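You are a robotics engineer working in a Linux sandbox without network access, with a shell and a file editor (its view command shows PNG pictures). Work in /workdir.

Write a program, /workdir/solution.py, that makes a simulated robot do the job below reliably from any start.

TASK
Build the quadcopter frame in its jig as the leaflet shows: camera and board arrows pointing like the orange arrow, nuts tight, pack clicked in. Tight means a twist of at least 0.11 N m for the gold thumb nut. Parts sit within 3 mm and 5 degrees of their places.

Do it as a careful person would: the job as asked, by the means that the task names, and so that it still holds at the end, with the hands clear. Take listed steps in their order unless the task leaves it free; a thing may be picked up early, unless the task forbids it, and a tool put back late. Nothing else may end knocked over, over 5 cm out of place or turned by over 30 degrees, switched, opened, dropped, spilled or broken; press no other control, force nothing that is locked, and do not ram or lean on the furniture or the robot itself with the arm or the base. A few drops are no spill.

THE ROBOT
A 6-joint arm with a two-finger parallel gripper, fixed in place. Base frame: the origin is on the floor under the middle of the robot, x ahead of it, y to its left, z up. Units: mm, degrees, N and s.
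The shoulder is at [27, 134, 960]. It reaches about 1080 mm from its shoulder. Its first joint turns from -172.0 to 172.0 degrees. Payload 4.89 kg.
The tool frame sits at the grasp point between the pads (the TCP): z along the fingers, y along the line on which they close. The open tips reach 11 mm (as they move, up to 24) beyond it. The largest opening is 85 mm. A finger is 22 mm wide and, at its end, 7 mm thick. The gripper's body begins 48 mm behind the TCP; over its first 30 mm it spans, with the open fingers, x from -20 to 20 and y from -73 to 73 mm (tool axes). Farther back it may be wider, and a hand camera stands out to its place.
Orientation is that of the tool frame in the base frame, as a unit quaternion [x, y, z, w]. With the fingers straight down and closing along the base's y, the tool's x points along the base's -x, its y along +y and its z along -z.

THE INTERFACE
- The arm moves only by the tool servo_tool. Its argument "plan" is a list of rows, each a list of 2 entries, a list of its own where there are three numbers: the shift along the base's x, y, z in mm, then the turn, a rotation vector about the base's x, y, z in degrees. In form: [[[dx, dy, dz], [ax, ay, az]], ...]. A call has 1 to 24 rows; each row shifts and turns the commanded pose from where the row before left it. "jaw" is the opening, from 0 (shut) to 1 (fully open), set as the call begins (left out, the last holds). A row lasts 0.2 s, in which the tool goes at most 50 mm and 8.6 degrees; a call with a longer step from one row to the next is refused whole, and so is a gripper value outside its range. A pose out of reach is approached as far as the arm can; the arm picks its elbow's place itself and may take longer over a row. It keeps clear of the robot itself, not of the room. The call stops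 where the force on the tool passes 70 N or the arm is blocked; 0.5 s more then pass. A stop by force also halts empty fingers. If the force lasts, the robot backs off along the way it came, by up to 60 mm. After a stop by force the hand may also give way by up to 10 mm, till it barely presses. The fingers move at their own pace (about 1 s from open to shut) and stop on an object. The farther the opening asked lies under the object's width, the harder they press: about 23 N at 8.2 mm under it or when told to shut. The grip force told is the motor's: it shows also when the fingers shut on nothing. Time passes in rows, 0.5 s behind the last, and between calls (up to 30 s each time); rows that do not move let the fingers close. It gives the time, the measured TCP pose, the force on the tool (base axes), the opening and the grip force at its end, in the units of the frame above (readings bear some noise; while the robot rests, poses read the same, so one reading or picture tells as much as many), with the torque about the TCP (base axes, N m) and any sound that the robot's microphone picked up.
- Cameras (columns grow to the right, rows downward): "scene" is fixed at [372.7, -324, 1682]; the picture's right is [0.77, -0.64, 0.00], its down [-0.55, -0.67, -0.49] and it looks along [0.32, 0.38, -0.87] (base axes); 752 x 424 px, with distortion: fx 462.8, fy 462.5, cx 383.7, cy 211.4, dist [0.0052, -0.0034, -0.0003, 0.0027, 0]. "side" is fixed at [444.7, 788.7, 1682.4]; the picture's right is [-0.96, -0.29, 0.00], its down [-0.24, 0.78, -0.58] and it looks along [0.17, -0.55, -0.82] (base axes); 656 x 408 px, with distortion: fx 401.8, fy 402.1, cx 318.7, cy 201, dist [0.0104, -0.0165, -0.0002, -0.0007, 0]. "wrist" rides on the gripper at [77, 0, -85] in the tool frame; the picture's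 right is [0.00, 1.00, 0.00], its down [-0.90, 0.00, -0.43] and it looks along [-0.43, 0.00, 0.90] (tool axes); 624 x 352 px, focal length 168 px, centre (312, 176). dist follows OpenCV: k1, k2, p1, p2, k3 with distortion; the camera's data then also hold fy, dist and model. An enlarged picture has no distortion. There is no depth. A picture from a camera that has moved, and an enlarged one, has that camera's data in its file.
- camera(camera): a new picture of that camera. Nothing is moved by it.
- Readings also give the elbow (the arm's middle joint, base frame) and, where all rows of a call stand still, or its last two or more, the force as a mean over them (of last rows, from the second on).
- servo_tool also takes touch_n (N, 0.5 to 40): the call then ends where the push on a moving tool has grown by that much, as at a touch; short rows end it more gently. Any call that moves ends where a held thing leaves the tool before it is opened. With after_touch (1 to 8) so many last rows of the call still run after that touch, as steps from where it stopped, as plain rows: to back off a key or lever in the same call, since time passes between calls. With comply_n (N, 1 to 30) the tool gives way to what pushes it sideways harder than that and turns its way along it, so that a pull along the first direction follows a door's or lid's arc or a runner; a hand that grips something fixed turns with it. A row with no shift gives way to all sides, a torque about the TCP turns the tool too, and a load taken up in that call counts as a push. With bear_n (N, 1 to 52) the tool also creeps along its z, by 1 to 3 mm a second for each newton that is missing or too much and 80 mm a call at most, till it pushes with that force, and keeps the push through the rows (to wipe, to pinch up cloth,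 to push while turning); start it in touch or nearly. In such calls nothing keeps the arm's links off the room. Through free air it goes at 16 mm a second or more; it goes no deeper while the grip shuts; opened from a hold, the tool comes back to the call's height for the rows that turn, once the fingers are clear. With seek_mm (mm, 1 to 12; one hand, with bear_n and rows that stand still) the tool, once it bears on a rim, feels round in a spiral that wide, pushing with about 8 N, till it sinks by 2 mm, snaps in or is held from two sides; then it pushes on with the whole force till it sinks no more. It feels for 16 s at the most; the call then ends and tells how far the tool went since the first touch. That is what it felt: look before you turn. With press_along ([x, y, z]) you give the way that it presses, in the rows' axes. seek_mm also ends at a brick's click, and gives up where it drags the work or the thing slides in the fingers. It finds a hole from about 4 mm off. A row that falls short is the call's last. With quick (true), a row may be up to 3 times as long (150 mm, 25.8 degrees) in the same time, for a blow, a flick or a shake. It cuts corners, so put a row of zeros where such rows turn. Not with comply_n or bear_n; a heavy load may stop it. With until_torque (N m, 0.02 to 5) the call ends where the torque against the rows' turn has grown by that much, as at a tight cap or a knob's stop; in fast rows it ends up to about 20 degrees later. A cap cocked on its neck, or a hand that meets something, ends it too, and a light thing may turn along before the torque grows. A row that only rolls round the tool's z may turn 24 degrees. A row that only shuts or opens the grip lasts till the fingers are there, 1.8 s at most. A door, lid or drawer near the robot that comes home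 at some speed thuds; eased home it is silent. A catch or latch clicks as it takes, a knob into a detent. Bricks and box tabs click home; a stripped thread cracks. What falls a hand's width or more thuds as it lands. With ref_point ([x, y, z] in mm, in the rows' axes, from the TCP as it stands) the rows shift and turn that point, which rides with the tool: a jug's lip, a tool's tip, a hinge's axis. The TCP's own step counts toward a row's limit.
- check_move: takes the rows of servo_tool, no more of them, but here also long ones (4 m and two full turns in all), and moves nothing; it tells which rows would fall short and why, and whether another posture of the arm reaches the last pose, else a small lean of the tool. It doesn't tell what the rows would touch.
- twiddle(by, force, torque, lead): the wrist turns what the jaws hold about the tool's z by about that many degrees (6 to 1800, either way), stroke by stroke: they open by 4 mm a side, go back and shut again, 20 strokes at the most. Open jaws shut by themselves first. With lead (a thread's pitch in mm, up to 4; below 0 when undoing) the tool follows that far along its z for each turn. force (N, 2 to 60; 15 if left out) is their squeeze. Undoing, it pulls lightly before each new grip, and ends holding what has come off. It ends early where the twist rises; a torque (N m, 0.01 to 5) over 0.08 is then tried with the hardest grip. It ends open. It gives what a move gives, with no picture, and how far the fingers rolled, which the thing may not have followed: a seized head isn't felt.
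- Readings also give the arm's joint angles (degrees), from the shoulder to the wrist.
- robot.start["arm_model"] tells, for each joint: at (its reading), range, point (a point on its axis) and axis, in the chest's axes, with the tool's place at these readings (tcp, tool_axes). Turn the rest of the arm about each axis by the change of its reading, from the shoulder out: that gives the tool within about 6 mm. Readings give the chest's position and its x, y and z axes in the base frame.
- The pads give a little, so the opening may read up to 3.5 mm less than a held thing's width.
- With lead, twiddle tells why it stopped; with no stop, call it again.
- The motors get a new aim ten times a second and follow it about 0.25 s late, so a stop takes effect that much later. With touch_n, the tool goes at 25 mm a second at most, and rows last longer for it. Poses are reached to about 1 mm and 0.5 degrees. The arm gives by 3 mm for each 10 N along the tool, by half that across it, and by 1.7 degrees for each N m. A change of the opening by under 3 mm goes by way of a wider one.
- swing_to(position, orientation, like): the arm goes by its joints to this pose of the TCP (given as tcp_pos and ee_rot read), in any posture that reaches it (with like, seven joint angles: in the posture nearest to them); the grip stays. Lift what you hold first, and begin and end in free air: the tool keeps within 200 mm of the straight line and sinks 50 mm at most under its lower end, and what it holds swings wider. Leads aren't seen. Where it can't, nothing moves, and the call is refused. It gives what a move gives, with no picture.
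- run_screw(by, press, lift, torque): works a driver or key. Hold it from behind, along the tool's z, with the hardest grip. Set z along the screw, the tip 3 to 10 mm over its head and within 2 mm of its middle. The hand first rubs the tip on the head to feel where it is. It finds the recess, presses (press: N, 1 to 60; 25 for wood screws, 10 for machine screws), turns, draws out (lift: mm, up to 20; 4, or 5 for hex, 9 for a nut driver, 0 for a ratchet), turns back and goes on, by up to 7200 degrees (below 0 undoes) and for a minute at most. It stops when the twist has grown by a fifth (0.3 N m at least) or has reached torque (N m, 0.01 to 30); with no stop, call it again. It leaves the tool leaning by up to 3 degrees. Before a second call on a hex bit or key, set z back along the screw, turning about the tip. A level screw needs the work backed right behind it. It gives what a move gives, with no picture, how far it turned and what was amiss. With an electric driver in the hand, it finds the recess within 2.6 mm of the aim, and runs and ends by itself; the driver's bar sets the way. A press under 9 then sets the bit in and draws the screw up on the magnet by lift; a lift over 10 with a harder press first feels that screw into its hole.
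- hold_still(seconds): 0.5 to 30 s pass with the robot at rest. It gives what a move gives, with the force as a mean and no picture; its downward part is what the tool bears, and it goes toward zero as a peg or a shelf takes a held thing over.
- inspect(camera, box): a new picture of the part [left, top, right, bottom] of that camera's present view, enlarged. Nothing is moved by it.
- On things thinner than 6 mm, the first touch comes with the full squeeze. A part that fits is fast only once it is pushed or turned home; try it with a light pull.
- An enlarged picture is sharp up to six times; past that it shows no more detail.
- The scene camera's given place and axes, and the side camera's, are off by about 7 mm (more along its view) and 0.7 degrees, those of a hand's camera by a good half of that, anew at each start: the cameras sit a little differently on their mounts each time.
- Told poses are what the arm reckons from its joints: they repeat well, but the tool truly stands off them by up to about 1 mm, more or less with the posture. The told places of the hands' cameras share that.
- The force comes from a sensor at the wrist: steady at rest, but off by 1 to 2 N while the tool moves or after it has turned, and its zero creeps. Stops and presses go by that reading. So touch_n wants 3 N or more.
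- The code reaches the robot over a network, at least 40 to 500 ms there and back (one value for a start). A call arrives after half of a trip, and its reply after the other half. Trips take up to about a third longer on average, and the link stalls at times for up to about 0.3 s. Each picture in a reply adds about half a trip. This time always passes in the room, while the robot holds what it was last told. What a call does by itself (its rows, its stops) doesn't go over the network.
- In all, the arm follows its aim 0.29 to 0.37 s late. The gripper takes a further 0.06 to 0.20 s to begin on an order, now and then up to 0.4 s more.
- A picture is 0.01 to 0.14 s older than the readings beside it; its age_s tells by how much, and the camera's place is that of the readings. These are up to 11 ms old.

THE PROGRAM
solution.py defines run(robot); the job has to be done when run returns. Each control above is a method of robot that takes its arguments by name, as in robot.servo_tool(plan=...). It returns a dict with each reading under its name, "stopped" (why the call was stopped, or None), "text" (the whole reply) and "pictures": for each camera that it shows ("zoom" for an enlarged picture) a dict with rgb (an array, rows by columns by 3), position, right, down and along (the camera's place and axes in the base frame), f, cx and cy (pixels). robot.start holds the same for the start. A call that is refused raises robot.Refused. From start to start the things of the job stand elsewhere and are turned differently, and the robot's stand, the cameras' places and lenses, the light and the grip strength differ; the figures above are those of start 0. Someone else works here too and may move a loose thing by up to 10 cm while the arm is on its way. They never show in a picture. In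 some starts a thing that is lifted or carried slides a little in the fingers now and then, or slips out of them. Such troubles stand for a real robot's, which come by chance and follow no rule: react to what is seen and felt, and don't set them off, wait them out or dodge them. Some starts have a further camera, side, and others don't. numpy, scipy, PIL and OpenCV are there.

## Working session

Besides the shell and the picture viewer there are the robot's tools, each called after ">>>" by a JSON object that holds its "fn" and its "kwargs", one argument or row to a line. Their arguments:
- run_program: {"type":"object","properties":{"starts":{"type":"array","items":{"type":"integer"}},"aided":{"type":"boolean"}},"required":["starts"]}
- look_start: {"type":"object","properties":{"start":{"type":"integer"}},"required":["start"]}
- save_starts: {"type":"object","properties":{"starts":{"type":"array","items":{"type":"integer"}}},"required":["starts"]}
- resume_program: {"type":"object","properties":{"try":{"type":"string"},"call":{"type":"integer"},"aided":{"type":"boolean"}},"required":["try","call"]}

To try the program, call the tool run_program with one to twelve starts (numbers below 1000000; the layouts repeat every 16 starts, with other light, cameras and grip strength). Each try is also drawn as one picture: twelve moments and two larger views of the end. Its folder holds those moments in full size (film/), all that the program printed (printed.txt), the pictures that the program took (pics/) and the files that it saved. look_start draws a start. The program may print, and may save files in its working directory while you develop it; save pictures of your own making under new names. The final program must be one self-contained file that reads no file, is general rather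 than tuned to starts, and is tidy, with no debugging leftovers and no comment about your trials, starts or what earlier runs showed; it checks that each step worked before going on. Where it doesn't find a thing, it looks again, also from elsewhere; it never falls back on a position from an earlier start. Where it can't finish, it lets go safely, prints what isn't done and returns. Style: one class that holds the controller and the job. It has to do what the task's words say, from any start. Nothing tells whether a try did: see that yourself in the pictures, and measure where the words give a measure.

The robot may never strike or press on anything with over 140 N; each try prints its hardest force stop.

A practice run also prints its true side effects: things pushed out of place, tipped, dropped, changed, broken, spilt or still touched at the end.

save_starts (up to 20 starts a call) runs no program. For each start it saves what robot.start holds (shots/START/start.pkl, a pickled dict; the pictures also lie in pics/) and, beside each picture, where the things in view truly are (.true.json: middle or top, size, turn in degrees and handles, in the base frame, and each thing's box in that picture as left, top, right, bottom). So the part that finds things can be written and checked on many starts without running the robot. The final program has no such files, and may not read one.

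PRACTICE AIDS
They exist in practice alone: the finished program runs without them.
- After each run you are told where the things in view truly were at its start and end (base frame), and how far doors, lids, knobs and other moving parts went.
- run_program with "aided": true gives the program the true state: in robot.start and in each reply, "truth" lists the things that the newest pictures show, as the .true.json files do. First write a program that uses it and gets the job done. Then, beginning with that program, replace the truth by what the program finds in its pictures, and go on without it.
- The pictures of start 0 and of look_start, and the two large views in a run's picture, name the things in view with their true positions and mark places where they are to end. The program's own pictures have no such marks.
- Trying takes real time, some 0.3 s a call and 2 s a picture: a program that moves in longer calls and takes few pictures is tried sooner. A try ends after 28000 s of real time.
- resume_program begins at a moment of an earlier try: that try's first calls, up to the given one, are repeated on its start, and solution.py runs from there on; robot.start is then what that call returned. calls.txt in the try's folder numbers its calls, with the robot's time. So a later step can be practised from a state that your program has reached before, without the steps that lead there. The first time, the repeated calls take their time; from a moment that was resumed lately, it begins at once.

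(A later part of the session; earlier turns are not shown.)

>>> {"fn": "run_program", "kwargs": {
  "starts": [0],
  "aided": true
}}

```text
start 0: the program ran to its end; ended at 3 s after 3 calls; force stops 0; side effects: none; picture: runs/004_start0/film.png
truly, at the start (base frame, mm): studded bottom plate middle [626.0, 174.0, 776.0], turned 11.0 degrees; motor arm middle [786.0, 463.0, 775.0], turned -171.0 degrees; motor arm middle [749.0, 640.0, 759.0], turned -31.0 degrees; motor arm middle [555.0, 306.0, 772.0], turned 167.0 degrees; motor arm middle [830.0, 310.0, 765.0], turned 57.0 degrees; red clamp plate middle [815.0, -52.0, 759.0], turned -90.0 degrees; blue speed controller middle [815.0, -145.0, 759.0], turned 0.0 degrees; green flight controller middle [815.0, -228.0, 759.0], turned 90.0 degrees; purple video board middle [735.0, -228.0, 759.0], turned -90.0 degrees; orange camera mount middle [967.0, -111.0, 756.0], turned 82.0 degrees; blue aerial mount middle [780.0, 44.0, 753.0], turned -146.0 degrees; clip plate middle [536.0, 16.0, 762.0], turned -75.0 degrees; gold thumb nut middle [691.0, -171.0, 751.0], turned 156.0 degrees; gold thumb nut middle [696.0, 45.0, 751.0], turned -105.0 degrees; gold thumb nut middle [562.0, -100.0, 745.0], turned -161.0 degrees; gold thumb nut middle [899.0, -203.0, 745.0], turned -71.0 degrees
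truly, at the end (base frame, mm): studded bottom plate middle [626.0, 174.0, 776.0], turned 11.0 degrees; motor arm middle [786.0, 463.0, 775.0], turned -171.0 degrees; motor arm middle [749.0, 640.0, 759.0], turned -31.0 degrees; motor arm middle [555.0, 306.0, 772.0], turned 167.0 degrees; motor arm middle [830.0, 310.0, 765.0], turned 57.0 degrees; red clamp plate middle [815.0, -52.0, 759.0], turned -90.0 degrees; blue speed controller middle [815.0, -145.0, 759.0], turned 0.0 degrees; green flight controller middle [815.0, -228.0, 759.0], turned 90.0 degrees; purple video board middle [735.0, -228.0, 759.0], turned -90.0 degrees; orange camera mount middle [967.0, -111.0, 756.0], turned 82.0 degrees; blue aerial mount middle [780.0, 44.0, 753.0], turned -146.0 degrees; clip plate middle [536.0, 16.0, 762.0], turned -75.0 degrees; gold thumb nut middle [691.0, -171.0, 751.0], turned 156.0 degrees; gold thumb nut middle [696.0, 45.0, 751.0], turned -105.0 degrees; gold thumb nut middle [562.0, -100.0, 745.0], turned -161.0 degrees; gold thumb nut middle [899.0, -203.0, 745.0], turned -71.0 degrees
: [749.0, 640.0, 759.0], 'size': [116.0, 32.0, 39.0], 'yaw': -31.0, 'tilt': 0, 'foot_top_z': [740.0, 779.0]}, {'name': 'motor arm', 'centre': [555.0, 306.0, 772.0], 'size': [116.0, 32.0, 39.0], 'yaw': 167.0, 'tilt': 13, 'foot_top_z': [740.0, 804.0]}, {'name': 'motor arm', 'centre': [830.0, 310.0, 765.0], 'size': [116.0, 32.0, 39.0], 'yaw': 57.0, 'tilt': 0, 'foot_top_z': [746.0, 785.0]}, {'name': 'red clamp plate', 'centre': [815.0, -52.0, 759.0], 'size': [64.0, 54.0, 3.0], 'yaw': -90.0, 'tilt': 0, 'foot_top_z': [758.0, 761.0]}, {'name': 'blue speed controller', 'centre': [815.0, -145.0, 759.0], 'size': [40.0, 40.0, 8.0], 'yaw': 0.0, 'tilt': 0, 'foot_top_z': [755.0, 763.0]},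 {'name': 'green flight controller', 'centre': [815.0, -228.0, 759.0], 'size': [40.0, 40.0, 8.0], 'yaw': 90.0, 'tilt': 0, 'foot_top_z': [755.0, 763.0]}, {'name': 'purple video board', 'centre': [735.0, -228.0, 759.0], 'size': [40.0, 40.0, 8.0], 'yaw': -90.0, 'tilt': 0, 'foot_top_z': [755.0, 763.0]}, {'name': 'orange camera mount', 'centre': [967.0, -111.0, 756.0], 'size': [31.0, 51.0, 33.0], 'yaw': 82.0, 'tilt': 0, 'foot_top_z': [740.0, 773.0]}, {'name': 'blue aerial mount', 'centre': [780.0, 44.0, 753.0], 'size': [66.0, 51.0, 50.0], 'yaw': -146.0, 'tilt': 31, 'foot_top_z': [712.0, 795.0]}, {'name': 'clip plate', 'centre': [536.0, 16.0, 762.0], 'size': [164.0, 56.0, 14.0], 'yaw': -75.0, 'tilt': 18, 'foot_top_z': [740.0, 784.0]}, {'name': 'gold thumb nut', 'centre': [691.0, -171.0, 751.0], 'size': [16.0, 16.0, 11.0], 'yaw': 156.0, 'tilt': 0, 'foot_top_z': [746.0, 757.0]}, {'name': 'gold thumb nut', 'centre': [696.0, 45.0, 751.0], 'size': [16.0, 16.0, 11.0], 'yaw': -105.0, 'tilt': 0, 'foot_top_z': [746.0, 757.0]}, {'name': 'gold thumb nut', 'centre': [562.0, -100.0, 745.0], 'size': [16.0, 16.0, 11.0], 'yaw': -161.0, 'tilt': 0, 'foot_top_z': [740.0, 751.0]}, {'name': 'gold thumb nut', 'centre': [899.0, -203.0, 745.0], 'size': [16.0, 16.0, 11.0], 'yaw': -71.0, 'tilt': 0, 'foot_top_z': [740.0, 751.0]}]
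time_s: 2.5
tcp_pos: [789.8, 149.7, 929.4]
ee_rot: [0.001, 0.955, 0.001, 0.297]
contact_force: [-0.7, 0.1, -0.9]
wrist_torque: [-0.04, -0.17, 0.0]
gripper_width: 85.2
gripper_force: 0.0
joint angles: [1.5, 30.4, 0.0, 100.0, 165.1, 90.8, 1.3]
elbow: [275.0, 12.9, 1326.0]
joints allow a turn about the tool's z of: [170.0, -170.0]
chest position: [0.1, -0.0, 960.2]
chest axes: [[1.0, -0.0001, 0.0], [0.0001, 1.0, 0.0], [0.0, 0.0, 1.0]] []
1.95 times; it has an f, cx and cy of its own (352, 624, 3)
```

```bash
cd /workdir; ls runs/004_start0/pics; cat runs/004_start0/pics/00[1-3]*.json
```

```text
000_scene.json
000_scene.png
000_side.json
000_side.png
000_wrist.json
000_wrist.png
002_wrist.json
002_wrist.png
003_zoom.json
003_zoom.png
{"position": [677.8, 150.1, 955.2], "right": [-0.0013, 1.0, -0.0015], "down": [0.4965, 0.002, 0.868], "along": [0.868, 0.0003, -0.4965], "f": 168.2, "cx": 312.0, "cy": 176.0, "age_s": 0.017}{"position": [677.8, 150.1, 955.1], "right": [-0.0012, 1.0, -0.0023], "down": [0.4951, 0.0025, 0.8688], "along": [0.8688, -0.0, -0.4951], "f": 328.8, "cx": 315.9, "cy": 266.0, "age_s": 0.022}
```

View /workdir/runs/004_start0/film.png

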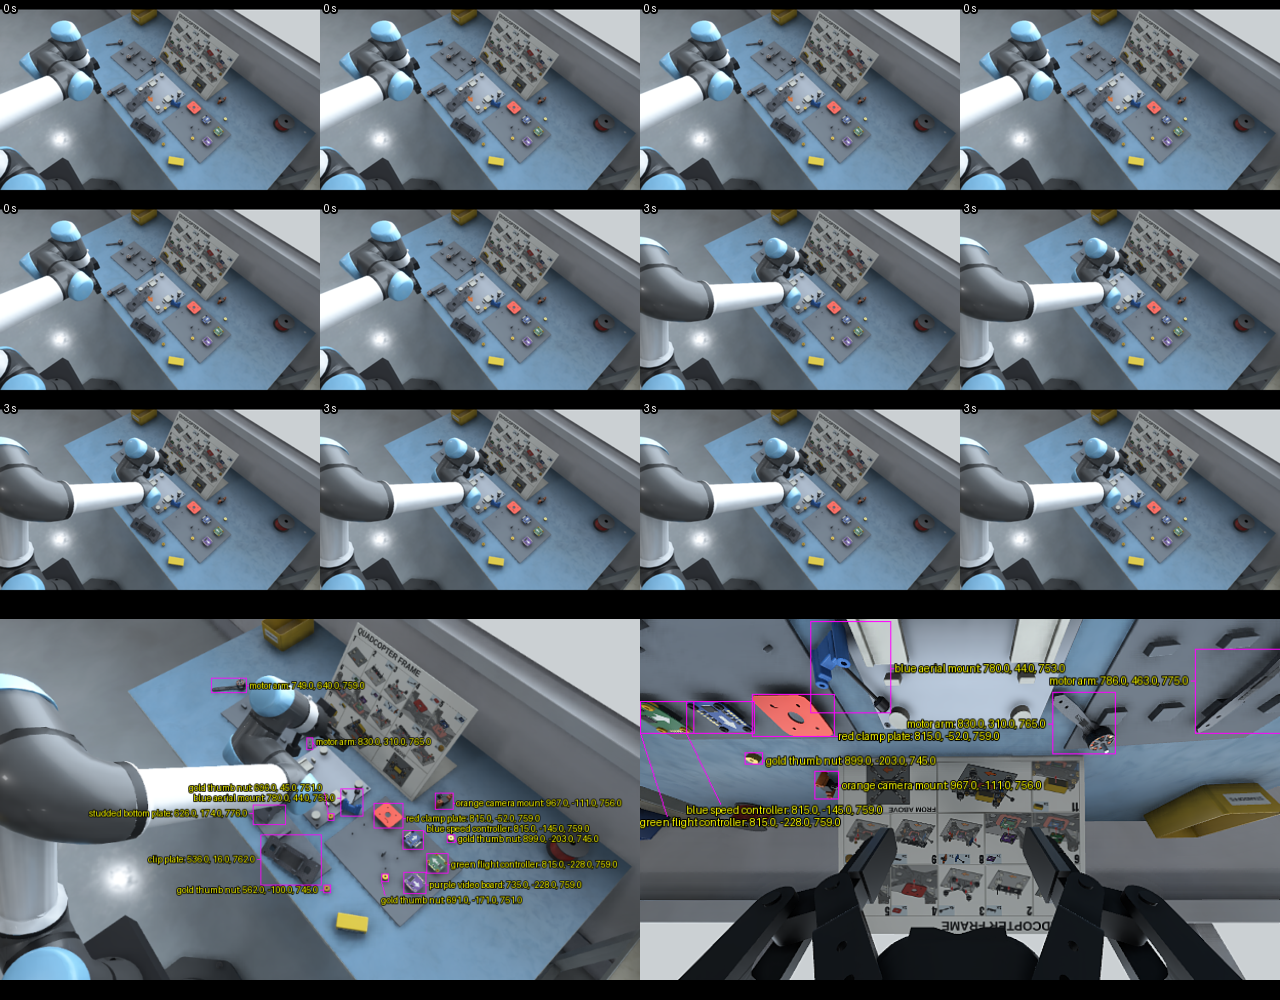

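```bash
cd /workdir; cat > solution.py <<'E'
import numpy as np
from scipy.spatial.transform import Rotation as Ro
def run(robot):
    st=robot.start
    def go(p,R):
        nonlocal st
        p0=np.array(st['tcp_pos']);R0=Ro.from_quat(st['ee_rot'])
        d=np.array(p)-p0; w=(R*R0.inv()).as_rotvec(degrees=True)
        n=int(max(np.linalg.norm(d)/45,np.linalg.norm(w)/8,1)+1)
        st=robot.servo_tool(plan=[[list(d/n),list(w/n)]]*n)
        print(st['tcp_pos'])
    R=Ro.from_quat([0,1,0,0])
    R=Ro.from_rotvec([0,-60,0],degrees=True)*R
    go([860,150,1030],R)
    robot.camera(camera='wrist')
    for y in (20,70,120,170):
      for x in (160,255,350):
        r=robot.inspect(camera="wrist",box=[x,y,x+104,y+58])
E
```

```text
(no output)
```

>>> {"fn": "run_program", "kwargs": {
  "starts": [0]
}}

```text
start 0: the program ran to its end; ended at 5 s after 14 calls; force stops 0; side effects: none; picture: runs/005_start0/film.png
truly, at the start (base frame, mm): studded bottom plate middle [626.0, 174.0, 776.0], turned 11.0 degrees; motor arm middle [786.0, 463.0, 775.0], turned -171.0 degrees; motor arm middle [749.0, 640.0, 759.0], turned -31.0 degrees; motor arm middle [555.0, 306.0, 772.0], turned 167.0 degrees; motor arm middle [830.0, 310.0, 765.0], turned 57.0 degrees; red clamp plate middle [815.0, -52.0, 759.0], turned -90.0 degrees; blue speed controller middle [815.0, -145.0, 759.0], turned 0.0 degrees; green flight controller middle [815.0, -228.0, 759.0], turned 90.0 degrees; purple video board middle [735.0, -228.0, 759.0], turned -90.0 degrees; orange camera mount middle [967.0, -111.0, 756.0], turned 82.0 degrees; blue aerial mount middle [780.0, 44.0, 753.0], turned -146.0 degrees; clip plate middle [536.0, 16.0, 762.0], turned -75.0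 degrees; gold thumb nut middle [691.0, -171.0, 751.0], turned 156.0 degrees; gold thumb nut middle [696.0, 45.0, 751.0], turned -105.0 degrees; gold thumb nut middle [562.0, -100.0, 745.0], turned -161.0 degrees; gold thumb nut middle [899.0, -203.0, 745.0], turned -71.0 degrees
truly, at the end (base frame, mm): studded bottom plate middle [626.0, 174.0, 776.0], turned 11.0 degrees; motor arm middle [786.0, 463.0, 775.0], turned -171.0 degrees; motor arm middle [749.0, 640.0, 759.0], turned -31.0 degrees; motor arm middle [555.0, 306.0, 772.0], turned 167.0 degrees; motor arm middle [830.0, 310.0, 765.0], turned 57.0 degrees; red clamp plate middle [815.0, -52.0, 759.0], turned -90.0 degrees; blue speed controller middle [815.0, -145.0, 759.0], turned 0.0 degrees; green flight controller middle [815.0, -228.0, 759.0], turned 90.0 degrees; purple video board middle [735.0, -228.0, 759.0], turned -90.0 degrees; orange camera mount middle [967.0, -111.0, 756.0], turned 82.0 degrees; blue aerial mount middle [780.0, 44.0, 753.0], turned -146.0 degrees; clip plate middle [536.0, 16.0, 762.0], turned -75.0 degrees; gold thumb nut middle [691.0, -171.0, 751.0], turned 156.0 degrees; gold thumb nut middle [696.0, 45.0, 751.0], turned -105.0 degrees; gold thumb nut middle [562.0, -100.0, 745.0], turned -161.0 degrees; gold thumb nut middle [899.0, -203.0, 745.0], turned -71.0 degrees
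[860.1, 150.1, 1029.8]
```

```bash
cd /workdir; mkdir -p dev; cat > dev/u.py <<'E'
import json,glob,numpy as np,cv2
def load(path):
    path=path.replace('.png','').replace('.json','')
    d=json.load(open(path+'.json'))
    for k in ('position','right','down','along'): d[k]=np.array(d[k])
    d['rgb']=cv2.imread(path+'.png')[:,:,::-1].copy()
    return d
def proj(p,X):
    X=np.asarray(X,float)-p['position']
    z=X@p['along']
    return np.stack([p['cx']+p['f']*(X@p['right'])/z,p['cy']+p.get('fy',p['f'])*(X@p['down'])/z],-1)
E
cat > /tmp/a.py <<'E'
import sys; sys.path.insert(0,'dev')
from u import *
fs=sorted(glob.glob('runs/005_start0/pics/*zoom.png'))
w=load('runs/005_start0/pics/002_wrist.png')
S=6
x0,y0,x1,y1=150,10,465,240
u,v=np.meshgrid(np.arange(x0,x1,1/S),np.arange(y0,y1,1/S))
X=w['position']+300*(w['along']+((u-312)/w['f'])[...,None]*w['right']+((v-176)/w['f'])[...,None]*w['down'])
out=np.zeros(u.shape+(3,),np.uint8)
for f in fs:
    p=load(f)
    for k in ('position','right','down','along'): p[k]=w[k]
    q=proj(p,X).astype(np.float32)
    m=(q[...,0]>1)&(q[...,0]<622)&(q[...,1]>1)&(q[...,1]<350)
    r=cv2.remap(p['rgb'],q[...,0],q[...,1],cv2.INTER_LINEAR)
    out[m]=r[m]
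cv2.imwrite('/tmp/leaf.png',out[::-1,::-1,::-1])
E
python3 /tmp/a.py
```

```text
(no output)
```

View /tmp/leaf.png

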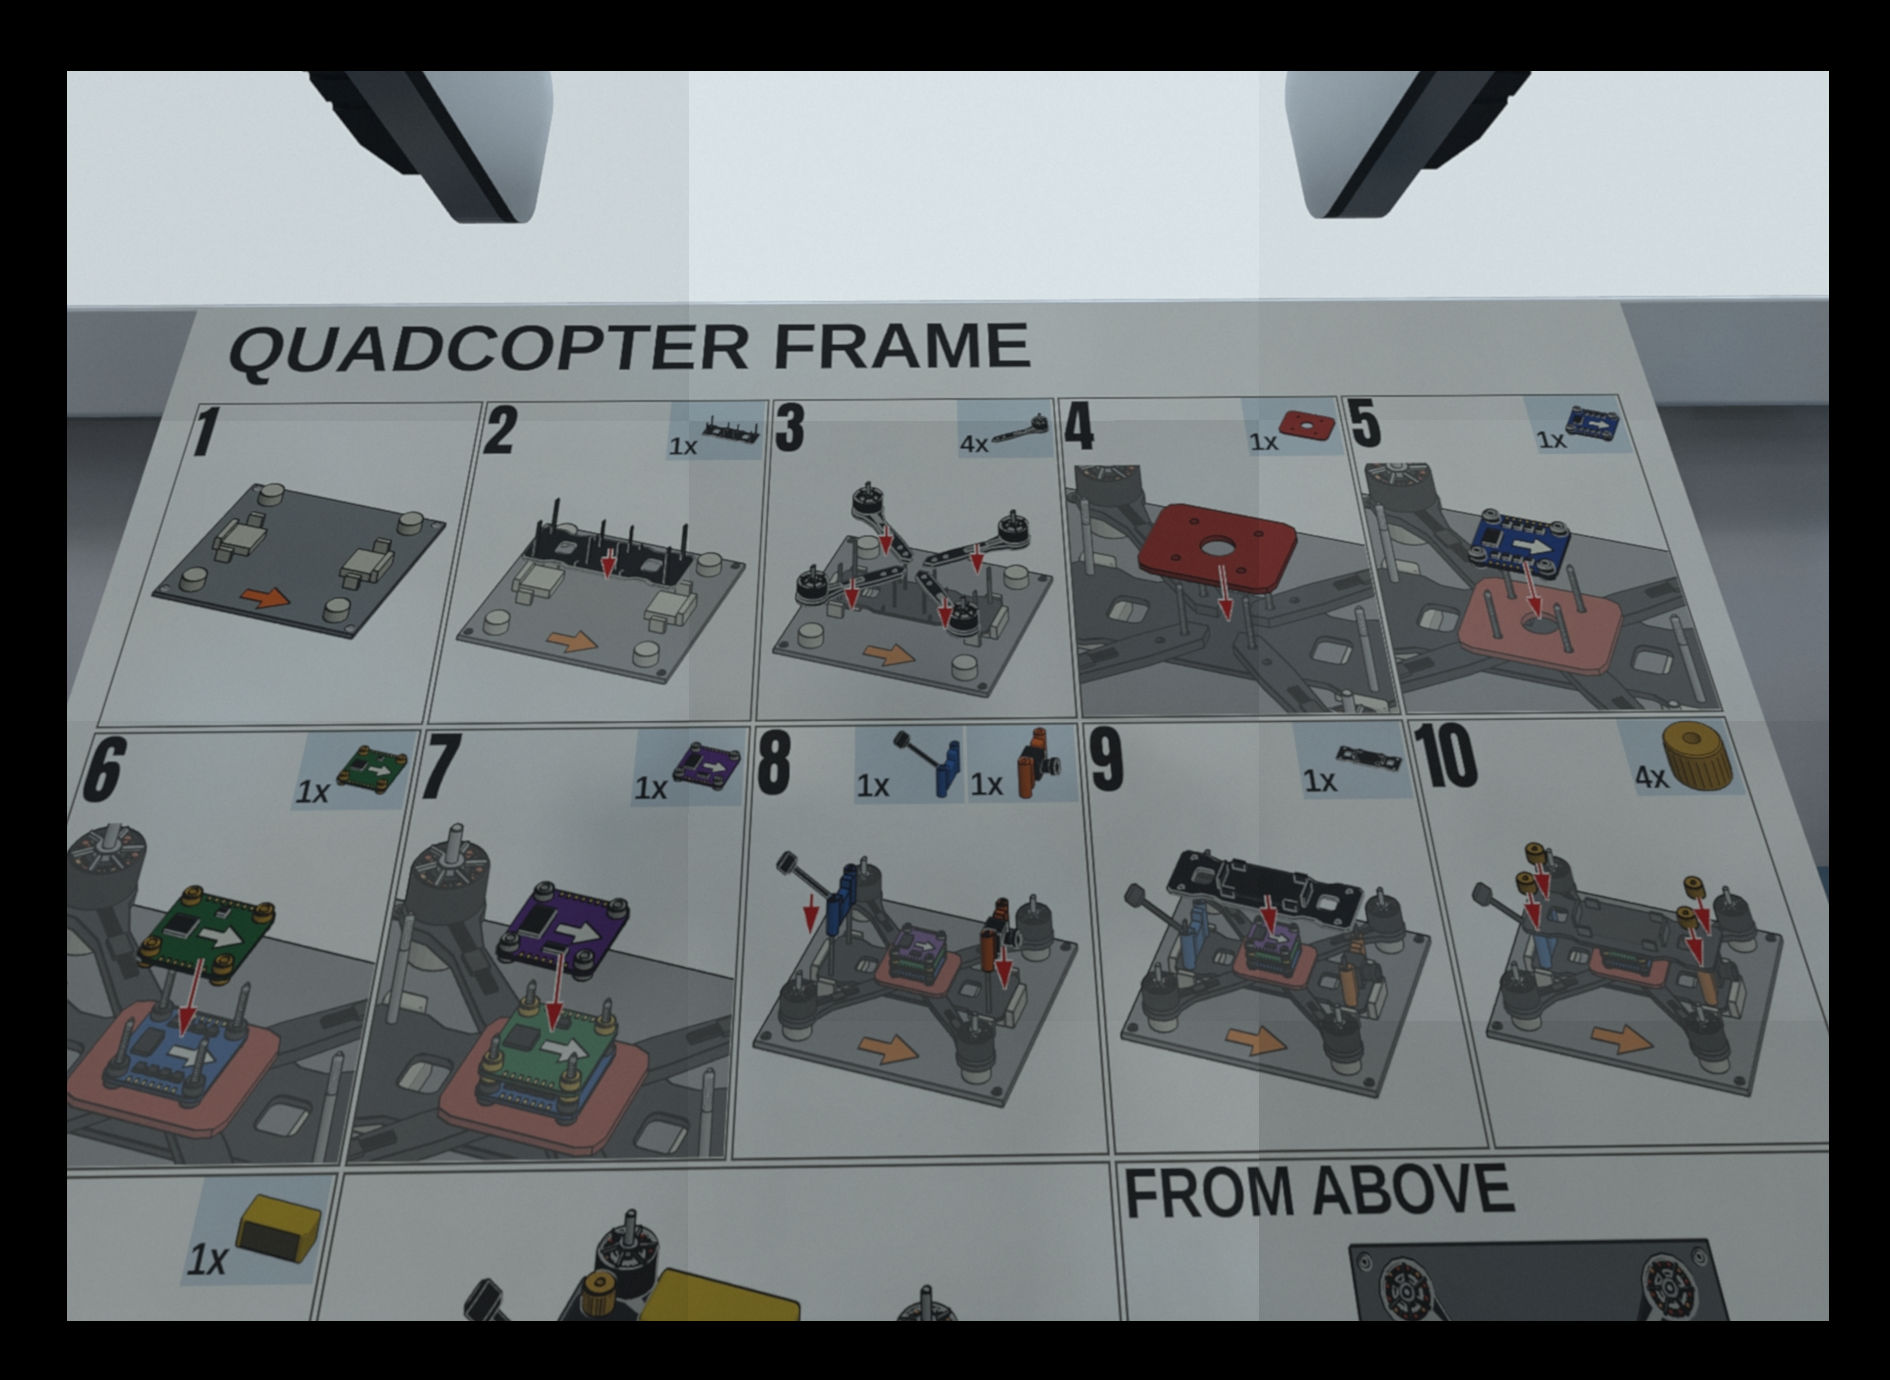

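```bash
cd /workdir; cat > dev/mini.py <<'E'
import numpy as np, json, os, time
from scipy.spatial.transform import Rotation as Ro
DOWN=np.diag([-1.,1,-1])
def Rz(a): return Ro.from_euler('z',a,degrees=True).as_matrix()
def Ry(a): return Ro.from_euler('y',a,degrees=True).as_matrix()
def Rx(a): return Ro.from_euler('x',a,degrees=True).as_matrix()
class Mini:
    def __init__(s,robot):
        s.r=robot; s.st=robot.start; s.log=[]; s.n=0
    def call(s,name,**k):
        r=getattr(s.r,name)(**k); s.n+=1
        if 'tcp_pos' in r: s.st=r
        return r
    def go(s,p,R,jaw=None):
        p0=np.array(s.st['tcp_pos']);R0=Ro.from_quat(s.st['ee_rot']).as_matrix()
        y0=np.degrees(np.arctan2(-R0[0,1],R0[1,1])); y1=np.degrees(np.arctan2(-R[0,1],R[1,1]))
        T0=Ro.from_matrix(Rz(-y0)@R0); T1=Ro.from_matrix(Rz(-y1)@R)
        w=(T1*T0.inv()).as_rotvec()
        d=np.array(p)-p0
        n=int(max(np.linalg.norm(d)/45,(abs(y1-y0)+np.degrees(np.linalg.norm(w)))/8,1)+1)
        Rs=[Ro.from_matrix(Rz(y0+(y1-y0)*t))*Ro.from_rotvec(w*t)*T0 for t in np.linspace(0,1,n+1)]
        rows=[[list(d/n),list((Rs[i+1]*Rs[i].inv()).as_rotvec(degrees=True))] for i in range(n)]+[[[0,0,0],[0,0,0]]]*2
        for i in range(0,len(rows),24):
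            s.call('servo_tool',plan=rows[i:i+24],**({} if jaw is None else {'jaw':jaw}))
            if s.st['stopped']: print('STOP',s.st['text'])
    def zoom(s,X,half,tag):
        R=Ro.from_quat(s.st['ee_rot']).as_matrix()
        c=np.array(s.st['tcp_pos'])+R@[77,0,-85]
        v=R.T@(np.array(X)-c)
        z=v@[-.431,0,.902]; u=312+168.2*v[1]/z; w=176+168.2*(v@[-.902,0,-.431])/z
        h=max(168.2*half/z,29.3); 
        box=[u-h*624/352,w-h,u+h*624/352,w+h]
        r=s.call('inspect',camera='wrist',box=[float(b) for b in box])
        s.log.append(dict(n=s.n,tag=tag,tcp=s.st['tcp_pos'],q=s.st['ee_rot'],j=s.st['joint angles'],w=s.st['gripper_width']))
        json.dump(s.log,open('log.json','w'))
        return r
    def view(s,X,yaw,obl,h,half,tag,tilt=0):
        # camera h above X, obliqueness obl (deg)
        R=Rz(yaw)@Ry(-tilt)@DOWN
        cam=np.array(X)+Rz(yaw)@[-h*np.tan(np.radians(obl)),0,h]
        s.go(cam-R@[77,0,-85],R)
        return s.zoom(X,half,tag)
E
cat > solution.py <<'E'
import sys; sys.path.insert(0,'/workdir/dev')
from mini import *
def run(robot):
    m=Mini(robot); t0=time.time()
    print(os.getcwd())
    T={'jig':([760,150,750],230,120),'bottom':([626,174,776],190,60),'arm':([749,640,759],170,42),'arm2':([786,463,775],170,42),'clip':([536,16,762],180,60),'aerial':([780,44,760],170,40),'red':([815,-52,760],150,36),'blue':([815,-145,760],150,25),'green':([815,-228,760],150,25),'purple':([735,-228,760],150,25),'nut':([562,-100,745],150,10)}
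    for tag,(X,h,half) in T.items():
        views={'jig':[(0,0),(0,30),(90,25),(-90,25),(150,0)],'bottom':[(100,0),(100,40),(10,35),(-80,35)],'arm':[(60,0),(60,40),(-30,35),(-100,35)],'arm2':[(-80,0),(-80,40),(0,40),(90,40)],'clip':[(15,0),(15,40),(105,40),(-75,40),(-165,35)],'aerial':[(-60,0),(-60,40),(30,40),(120,30),(-150,25)],'red':[(0,0),(0,40),(90,40)],'blue':[(0,0),(0,45),(90,40)],'green':[(0,0),(0,45),(90,40)],'purple':[(0,0),(0,45),(90,40)],'nut':[(0,0),(0,45)]}[tag]
        for yaw,obl in views:
            m.view(X,yaw,obl,h,half,tag,tilt=max(0,obl-25))
        print(tag,time.time()-t0,m.st['time_s'])
E
```

```text
(no output)
```

>>> {"fn": "run_program", "kwargs": {
  "starts": [0]
}}

```text
start 0: the program crashed; ended at 3 s after 2 calls; force stops 0; side effects: none; picture: runs/006_start0/film.png
truly, at the start (base frame, mm): studded bottom plate middle [626.0, 174.0, 776.0], turned 11.0 degrees; motor arm middle [786.0, 463.0, 775.0], turned -171.0 degrees; motor arm middle [749.0, 640.0, 759.0], turned -31.0 degrees; motor arm middle [555.0, 306.0, 772.0], turned 167.0 degrees; motor arm middle [830.0, 310.0, 765.0], turned 57.0 degrees; red clamp plate middle [815.0, -52.0, 759.0], turned -90.0 degrees; blue speed controller middle [815.0, -145.0, 759.0], turned 0.0 degrees; green flight controller middle [815.0, -228.0, 759.0], turned 90.0 degrees; purple video board middle [735.0, -228.0, 759.0], turned -90.0 degrees; orange camera mount middle [967.0, -111.0, 756.0], turned 82.0 degrees; blue aerial mount middle [780.0, 44.0, 753.0], turned -146.0 degrees; clip plate middle [536.0, 16.0, 762.0], turned -75.0 degrees; gold thumb nut middle [691.0, -171.0, 751.0], turned 156.0 degrees; gold thumb nut middle [696.0, 45.0,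 751.0], turned -105.0 degrees; gold thumb nut middle [562.0, -100.0, 745.0], turned -161.0 degrees; gold thumb nut middle [899.0, -203.0, 745.0], turned -71.0 degrees
truly, at the end (base frame, mm): studded bottom plate middle [626.0, 174.0, 776.0], turned 11.0 degrees; motor arm middle [786.0, 463.0, 775.0], turned -171.0 degrees; motor arm middle [749.0, 640.0, 759.0], turned -31.0 degrees; motor arm middle [555.0, 306.0, 772.0], turned 167.0 degrees; motor arm middle [830.0, 310.0, 765.0], turned 57.0 degrees; red clamp plate middle [815.0, -52.0, 759.0], turned -90.0 degrees; blue speed controller middle [815.0, -145.0, 759.0], turned 0.0 degrees; green flight controller middle [815.0, -228.0, 759.0], turned 90.0 degrees; purple video board middle [735.0, -228.0, 759.0], turned -90.0 degrees; orange camera mount middle [967.0, -111.0, 756.0], turned 82.0 degrees; blue aerial mount middle [780.0, 44.0, 753.0], turned -146.0 degrees; clip plate middle [536.0, 16.0, 762.0], turned -75.0 degrees; gold thumb nut middle [691.0, -171.0, 751.0], turned 156.0 degrees; gold thumb nut middle [696.0, 45.0, 751.0], turned -105.0 degrees; gold thumb nut middle [562.0, -100.0, 745.0], turned -161.0 degrees; gold thumb nut middle [899.0, -203.0, 745.0], turned -71.0 degrees
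/workdir/runs/006_start0
Traceback (most recent call last):
  File "solution.py", line 10, in run
    m.view(X,yaw,obl,h,half,tag,tilt=max(0,obl-25))
    ~~~~~~^^^^^^^^^^^^^^^^^^^^^^^^^^^^^^^^^^^^^^^^^
  File "/workdir/dev/mini.py", line 42, in view
    return s.zoom(X,half,tag)
           ~~~~~~^^^^^^^^^^^^
  File "/workdir/dev/mini.py", line 33, in zoom
    r=s.call('inspect',camera='wrist',box=[float(b) for b in box])
  File "/workdir/dev/mini.py", line 11, in call
    r=getattr(s.r,name)(**k); s.n+=1
Refused: -2.5372212909621936 is not a number from 0 to 352
```

```bash
cd /workdir; ls runs; ls runs/006*; cat runs/006*/printed.txt
```

```text
002_start1
003_start0
004_start0
005_start0
006_start0
calls.txt
film
film.png
pics
printed.txt
solution.py
/workdir/runs/006_start0
Traceback (most recent call last):
  File "solution.py", line 10, in run
    m.view(X,yaw,obl,h,half,tag,tilt=max(0,obl-25))
    ~~~~~~^^^^^^^^^^^^^^^^^^^^^^^^^^^^^^^^^^^^^^^^^
  File "/workdir/dev/mini.py", line 42, in view
    return s.zoom(X,half,tag)
           ~~~~~~^^^^^^^^^^^^
  File "/workdir/dev/mini.py", line 33, in zoom
    r=s.call('inspect',camera='wrist',box=[float(b) for b in box])
  File "/workdir/dev/mini.py", line 11, in call
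    r=getattr(s.r,name)(**k); s.n+=1
Refused: -2.5372212909621936 is not a number from 0 to 352
```

```bash
cd /workdir; python3 - <<'E'
s=open('dev/mini.py').read()
s=s.replace("        box=[u-h","        h=min(h,175);w=np.clip(w,h,352-h);u=np.clip(u,h*624/352,624-h*624/352)\n        box=[u-h").replace("[float(b) for b in box]","[float(max(0,round(b,2))) for b in box]")
open('dev/mini.py','w').write(s)
E
```

```text
(no output)
```

>>> {"fn": "run_program", "kwargs": {
  "starts": [0]
}}

```text
start 0: the program ran to its end; ended at 149 s after 86 calls; force stops 0; side effects: none; picture: runs/007_start0/film.png
truly, at the start (base frame, mm): studded bottom plate middle [626.0, 174.0, 776.0], turned 11.0 degrees; motor arm middle [786.0, 463.0, 775.0], turned -171.0 degrees; motor arm middle [749.0, 640.0, 759.0], turned -31.0 degrees; motor arm middle [555.0, 306.0, 772.0], turned 167.0 degrees; motor arm middle [830.0, 310.0, 765.0], turned 57.0 degrees; red clamp plate middle [815.0, -52.0, 759.0], turned -90.0 degrees; blue speed controller middle [815.0, -145.0, 759.0], turned 0.0 degrees; green flight controller middle [815.0, -228.0, 759.0], turned 90.0 degrees; purple video board middle [735.0, -228.0, 759.0], turned -90.0 degrees; orange camera mount middle [967.0, -111.0, 756.0], turned 82.0 degrees; blue aerial mount middle [780.0, 44.0, 753.0], turned -146.0 degrees; clip plate middle [536.0, 16.0, 762.0], turned -75.0 degrees; gold thumb nut middle [691.0, -171.0, 751.0], turned 156.0 degrees; gold thumb nut middle [696.0, 45.0, 751.0], turned -105.0 degrees; gold thumb nut middle [562.0, -100.0, 745.0], turned -161.0 degrees; gold thumb nut middle [899.0, -203.0, 745.0], turned -71.0 degrees
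truly, at the end (base frame, mm): studded bottom plate middle [626.0, 174.0, 776.0], turned 11.0 degrees; motor arm middle [786.0, 463.0, 775.0], turned -171.0 degrees; motor arm middle [749.0, 640.0, 759.0], turned -31.0 degrees; motor arm middle [555.0, 306.0, 772.0], turned 167.0 degrees; motor arm middle [830.0, 310.0, 765.0], turned 57.0 degrees; red clamp plate middle [815.0, -52.0, 759.0], turned -90.0 degrees; blue speed controller middle [815.0, -145.0, 759.0], turned 0.0 degrees; green flight controller middle [815.0, -228.0, 759.0], turned 90.0 degrees; purple video board middle [735.0, -228.0, 759.0], turned -90.0 degrees; orange camera mount middle [967.0, -111.0, 756.0], turned 82.0 degrees; blue aerial mount middle [780.0, 44.0, 753.0], turned -146.0 degrees; clip plate middle [536.0, 16.0, 762.0], turned -75.0 degrees; gold thumb nut middle [691.0, -171.0, 751.0], turned 156.0 degrees; gold thumb nut middle [696.0, 45.0, 751.0], turned -105.0 degrees; gold thumb nut middle [562.0, -100.0, 745.0], turned -161.0 degrees; gold thumb nut middle [899.0, -203.0, 745.0], turned -71.0 degrees
/workdir/runs/007_start0
jig 18.657132387161255 23.8
bottom 28.848954916000366 36.4
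arm 38.043933153152466 47.4
arm2 48.61153483390808 59.8
clip 64.63800430297852 79.7
aerial 82.42247033119202 102.8
red 90.89736199378967 113.6
blue 99.47843623161316 123.4
green 107.18736553192139 133.2
purple 114.81782341003418 143.0
nut 119.09321451187134 149.1
```

```bash
cd /workdir; cat runs/007*/printed.txt
```

```text
/workdir/runs/007_start0
jig 18.657132387161255 23.8
bottom 28.848954916000366 36.4
arm 38.043933153152466 47.4
arm2 48.61153483390808 59.8
clip 64.63800430297852 79.7
aerial 82.42247033119202 102.8
red 90.89736199378967 113.6
blue 99.47843623161316 123.4
green 107.18736553192139 133.2
purple 114.81782341003418 143.0
nut 119.09321451187134 149.1
```

```bash
cd /workdir; cat >> dev/u.py <<'E'
def loadrun(run):
    run=glob.glob(f'/workdir/runs/{run}*')[0]
    L=json.load(open(run+'/log.json')); out=[]
    for e in L:
        p=load(glob.glob(f"{run}/pics/{e['n']:03d}_*.png")[0]); p.update(e); out.append(p)
    return out
def sheet(ims,path,cols=2,scale=1,labels=None):
    ims=[cv2.resize(np.ascontiguousarray(i),None,fx=scale,fy=scale,interpolation=cv2.INTER_CUBIC if scale>1 else cv2.INTER_AREA) for i in ims]
    h=max(i.shape[0] for i in ims);w=max(i.shape[1] for i in ims)
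    rows=-(-len(ims)//cols); g=np.zeros((rows*h,cols*w,3),np.uint8)
    for k,i in enumerate(ims):
        if i.ndim==2: i=np.dstack([i]*3)
        if labels is not None: i=i.copy(); cv2.putText(i,str(labels[k]),(4,16),0,.5,(255,0,255),1)
        g[k//cols*h:k//cols*h+i.shape[0],k%cols*w:k%cols*w+i.shape[1]]=i
    cv2.imwrite(path,g[:,:,::-1])
E
cat > /tmp/a.py <<'E'
import sys; sys.path.insert(0,'dev')
from u import *
from scipy.spatial.transform import Rotation as Ro
P=loadrun('007')
for t in set(p['tag'] for p in P):
    sheet([p['rgb'] for p in P if p['tag']==t],f'/tmp/v_{t}.png')
for p in P[:14]:
    R=Ro.from_quat(p['q']).as_matrix()
    C=np.array([p['right'],p['down'],p['along']]).T
    print(p['tag'],(R.T@(p['position']-p['tcp'])).round(2),(R.T@p['along']).round(4),(R.T@p['right']).round(4),p['f'],p['cx'],p['cy'],p['tcp'])
E
python3 /tmp/a.py
```

```text
Traceback (most recent call last):
  File "/tmp/a.py", line 4, in <module>
    P=loadrun('007')
  File "/workdir/dev/u.py", line 16, in loadrun
    p=load(glob.glob(f"{run}/pics/{e['n']:03d}_*.png")[0]); p.update(e); out.append(p)
           ~~~~~~~~~~~~~~~~~~~~~~~~~~~~~~~~~~~~~~~~~~~^^^
IndexError: list index out of range
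```

View /tmp/v_jig.png

```text
The path /tmp/v_jig.png does not exist. Please provide a valid path.
```

View /tmp/v_bottom.png

```text
The path /tmp/v_bottom.png does not exist. Please provide a valid path.
```

View /tmp/v_arm.png

```text
The path /tmp/v_arm.png does not exist. Please provide a valid path.
```

View /tmp/v_clip.png

```text
The path /tmp/v_clip.png does not exist. Please provide a valid path.
```

View /tmp/v_aerial.png

```text
The path /tmp/v_aerial.png does not exist. Please provide a valid path.
```

```bash
cd /workdir; ls runs/007*/ runs/007*/pics | head -120 | tr '\n' ' '; head -c 600 runs/007*/log.json; df -h /workdir /tmp
```

```text
runs/007_start0/: calls.txt film film.png log.json pics printed.txt solution.py  runs/007_start0/pics: 000_scene.json 000_scene.png 000_side.json 000_side.png 000_wrist.json 000_wrist.png 002_zoom.json 002_zoom.png 005_zoom.json 005_zoom.png 007_zoom.json 007_zoom.png 011_zoom.json 011_zoom.png 015_zoom.json 015_zoom.png 018_zoom.json 018_zoom.png 020_zoom.json 020_zoom.png 023_zoom.json 023_zoom.png 025_zoom.json 025_zoom.png 028_zoom.json 028_zoom.png 030_zoom.json 030_zoom.png 033_zoom.json 033_zoom.png 035_zoom.json 035_zoom.png 037_zoom.json 037_zoom.png 040_zoom.json 040_zoom.png 042_zoom.json 042_zoom.png 045_zoom.json 045_zoom.png 047_zoom.json 047_zoom.png 050_zoom.json 050_zoom.png 052_zoom.json 052_zoom.png 056_zoom.json 056_zoom.png 058_zoom.json 058_zoom.png 061_zoom.json 061_zoom.png 063_zoom.json 063_zoom.png 066_zoom.json 066_zoom.png 068_zoom.json 068_zoom.png 072_zoom.json 072_zoom.png 075_zoom.json 075_zoom.png 077_zoom.json 077_zoom.png 079_zoom.json 079_zoom.png 082_zoom.json 082_zoom.png 084_zoom.json 084_zoom.png 087_zoom.json 087_zoom.png 090_zoom.json 090_zoom.png 092_zoom.json 092_zoom.png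 094_zoom.json 094_zoom.png 097_zoom.json 097_zoom.png 099_zoom.json 099_zoom.png 101_zoom.json 101_zoom.png 104_zoom.json 104_zoom.png 106_zoom.json 106_zoom.png [{"n": 2, "tag": "jig", "tcp": [837.6, 149.5, 894.5], "q": [0.001, 1.0, 0.0, 0.0], "j": [1.1, 46.1, 0.0, 61.4, 107.5, 90.0, 1.2], "w": 85.2}, {"n": 4, "tag": "jig", "tcp": [711.2, 150.7, 902.4], "q": [0.0, 0.999, -0.001, 0.045], "j": [1.6, 27.7, 0.0, 93.2, 126.0, 90.3, 1.6], "w": 85.2}, {"n": 6, "tag": "jig", "tcp": [759.7, 119.2, 894.9], "q": [0.709, -0.705, 0.0, 0.001], "j": [-1.2, 35.2, 0.0, 80.6, 115.6, 90.1, -91.4], "w": 85.2}, {"n": 9, "tag": "jig", "tcp": [760.3, 180.8, 895.1], "q": [0.708, 0.706, 0.001, 0.0], "j": [3.8, 36.7, 0.0, 78.0, 114.8, 89.9, 94.0], "w": 85.2}, {"n": 12, "tag": Filesystem      Size  Used Avail Use% Mounted on
/dev/vda        252G  1.5G   80G   2% /
/dev/vda        252G  1.5G   80G   2% /
```

```bash
cd /workdir; python3 - <<'E'
s=open('dev/u.py').read()
s=s.replace("""    for e in L:
        p=load(glob.glob(f"{run}/pics/{e['n']:03d}_*.png")[0]); p.update(e); out.append(p)""","""    for e,f in zip(L,sorted(glob.glob(run+'/pics/*zoom.png'))):
        p=load(f); p.update(e); out.append(p)""")
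open('dev/u.py','w').write(s)
E
python3 /tmp/a.py
```

```text
jig [ 77.6    0.14 -84.9 ] [-4.311e-01  7.000e-04  9.023e-01] [3.3e-03 1.0e+00 9.0e-04] 303.2 311.5 317.3 [837.6, 149.5, 894.5]
jig [ 77.29   0.24 -84.79] [-4.294e-01 -4.000e-04  9.031e-01] [0.0015 1.     0.0012] 389.6 312.6 180.4 [711.2, 150.7, 902.4]
jig [ 76.42   0.15 -84.59] [-4.293e-01  5.000e-04  9.032e-01] [0.0012 1.     0.    ] 372.2 313.0 178.4 [759.7, 119.2, 894.9]
jig [ 77.42  -0.6  -84.69] [-4.309e-01  7.000e-04  9.024e-01] [ 8.e-04  1.e+00 -5.e-04] 372.5 312.6 178.5 [760.3, 180.8, 895.1]
jig [ 76.6    0.23 -84.42] [-4.307e-01  9.000e-04  9.026e-01] [3.3e-03 1.0e+00 6.0e-04] 304.2 315.2 318.4 [692.0, 187.5, 895.2]
bottom [ 76.34   0.39 -84.67] [-0.4284  0.0015  0.9036] [ 2.1000e-03  1.0001e+00 -7.0000e-04] 503.8 309.0 414.3 [613.3, 249.5, 880.9]
bottom [ 76.44   0.61 -84.61] [-0.4297  0.0013  0.9029] [2.9e-03 1.0e+00 1.0e-04] 726.3 312.4 181.8 [636.8, 112.0, 903.7]
bottom [ 77.17   0.22 -84.95] [-4.301e-01  9.000e-04  9.028e-01] [2.200e-03 9.999e-01 1.000e-04] 678.8 313.4 182.5 [583.5, 167.5, 895.2]
bottom [ 76.93  -0.89 -84.7 ] [-0.4327  0.0029  0.9016] [ 0.0035  1.     -0.0015] 678.0 312.6 183.9 [618.7, 215.2, 895.5]
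arm [ 76.99   0.6  -84.98] [-4.309e-01  6.000e-04  9.025e-01] [ 1.1000e-03  1.0001e+00 -1.0000e-04] 833.4 201.2 180.0 [753.9, 611.5, 853.5]
arm [ 77.01   0.57 -84.62] [-4.288e-01 -3.000e-04  9.034e-01] [1.100e-03 9.999e-01 8.000e-04] 931.9 313.7 184.6 [725.7, 599.5, 867.3]
arm [ 77.5   -0.32 -84.78] [-0.4317  0.0021  0.902 ] [ 3.9e-03  1.0e+00 -4.0e-04] 868.6 309.9 187.1 [723.5, 651.7, 859.0]
arm [ 7.747e+01 -7.000e-02 -8.456e+01] [-4.321e-01 -2.000e-04  9.018e-01] [1.2e-03 1.0e+00 8.0e-04] 867.9 305.8 186.8 [723.3, 651.3, 858.9]
arm2 [ 77.33  -0.81 -84.52] [-0.4309  0.0023  0.9024] [ 3.4e-03  1.0e+00 -9.0e-04] 638.3 312.8 484.4 [799.4, 386.7, 859.5]
```

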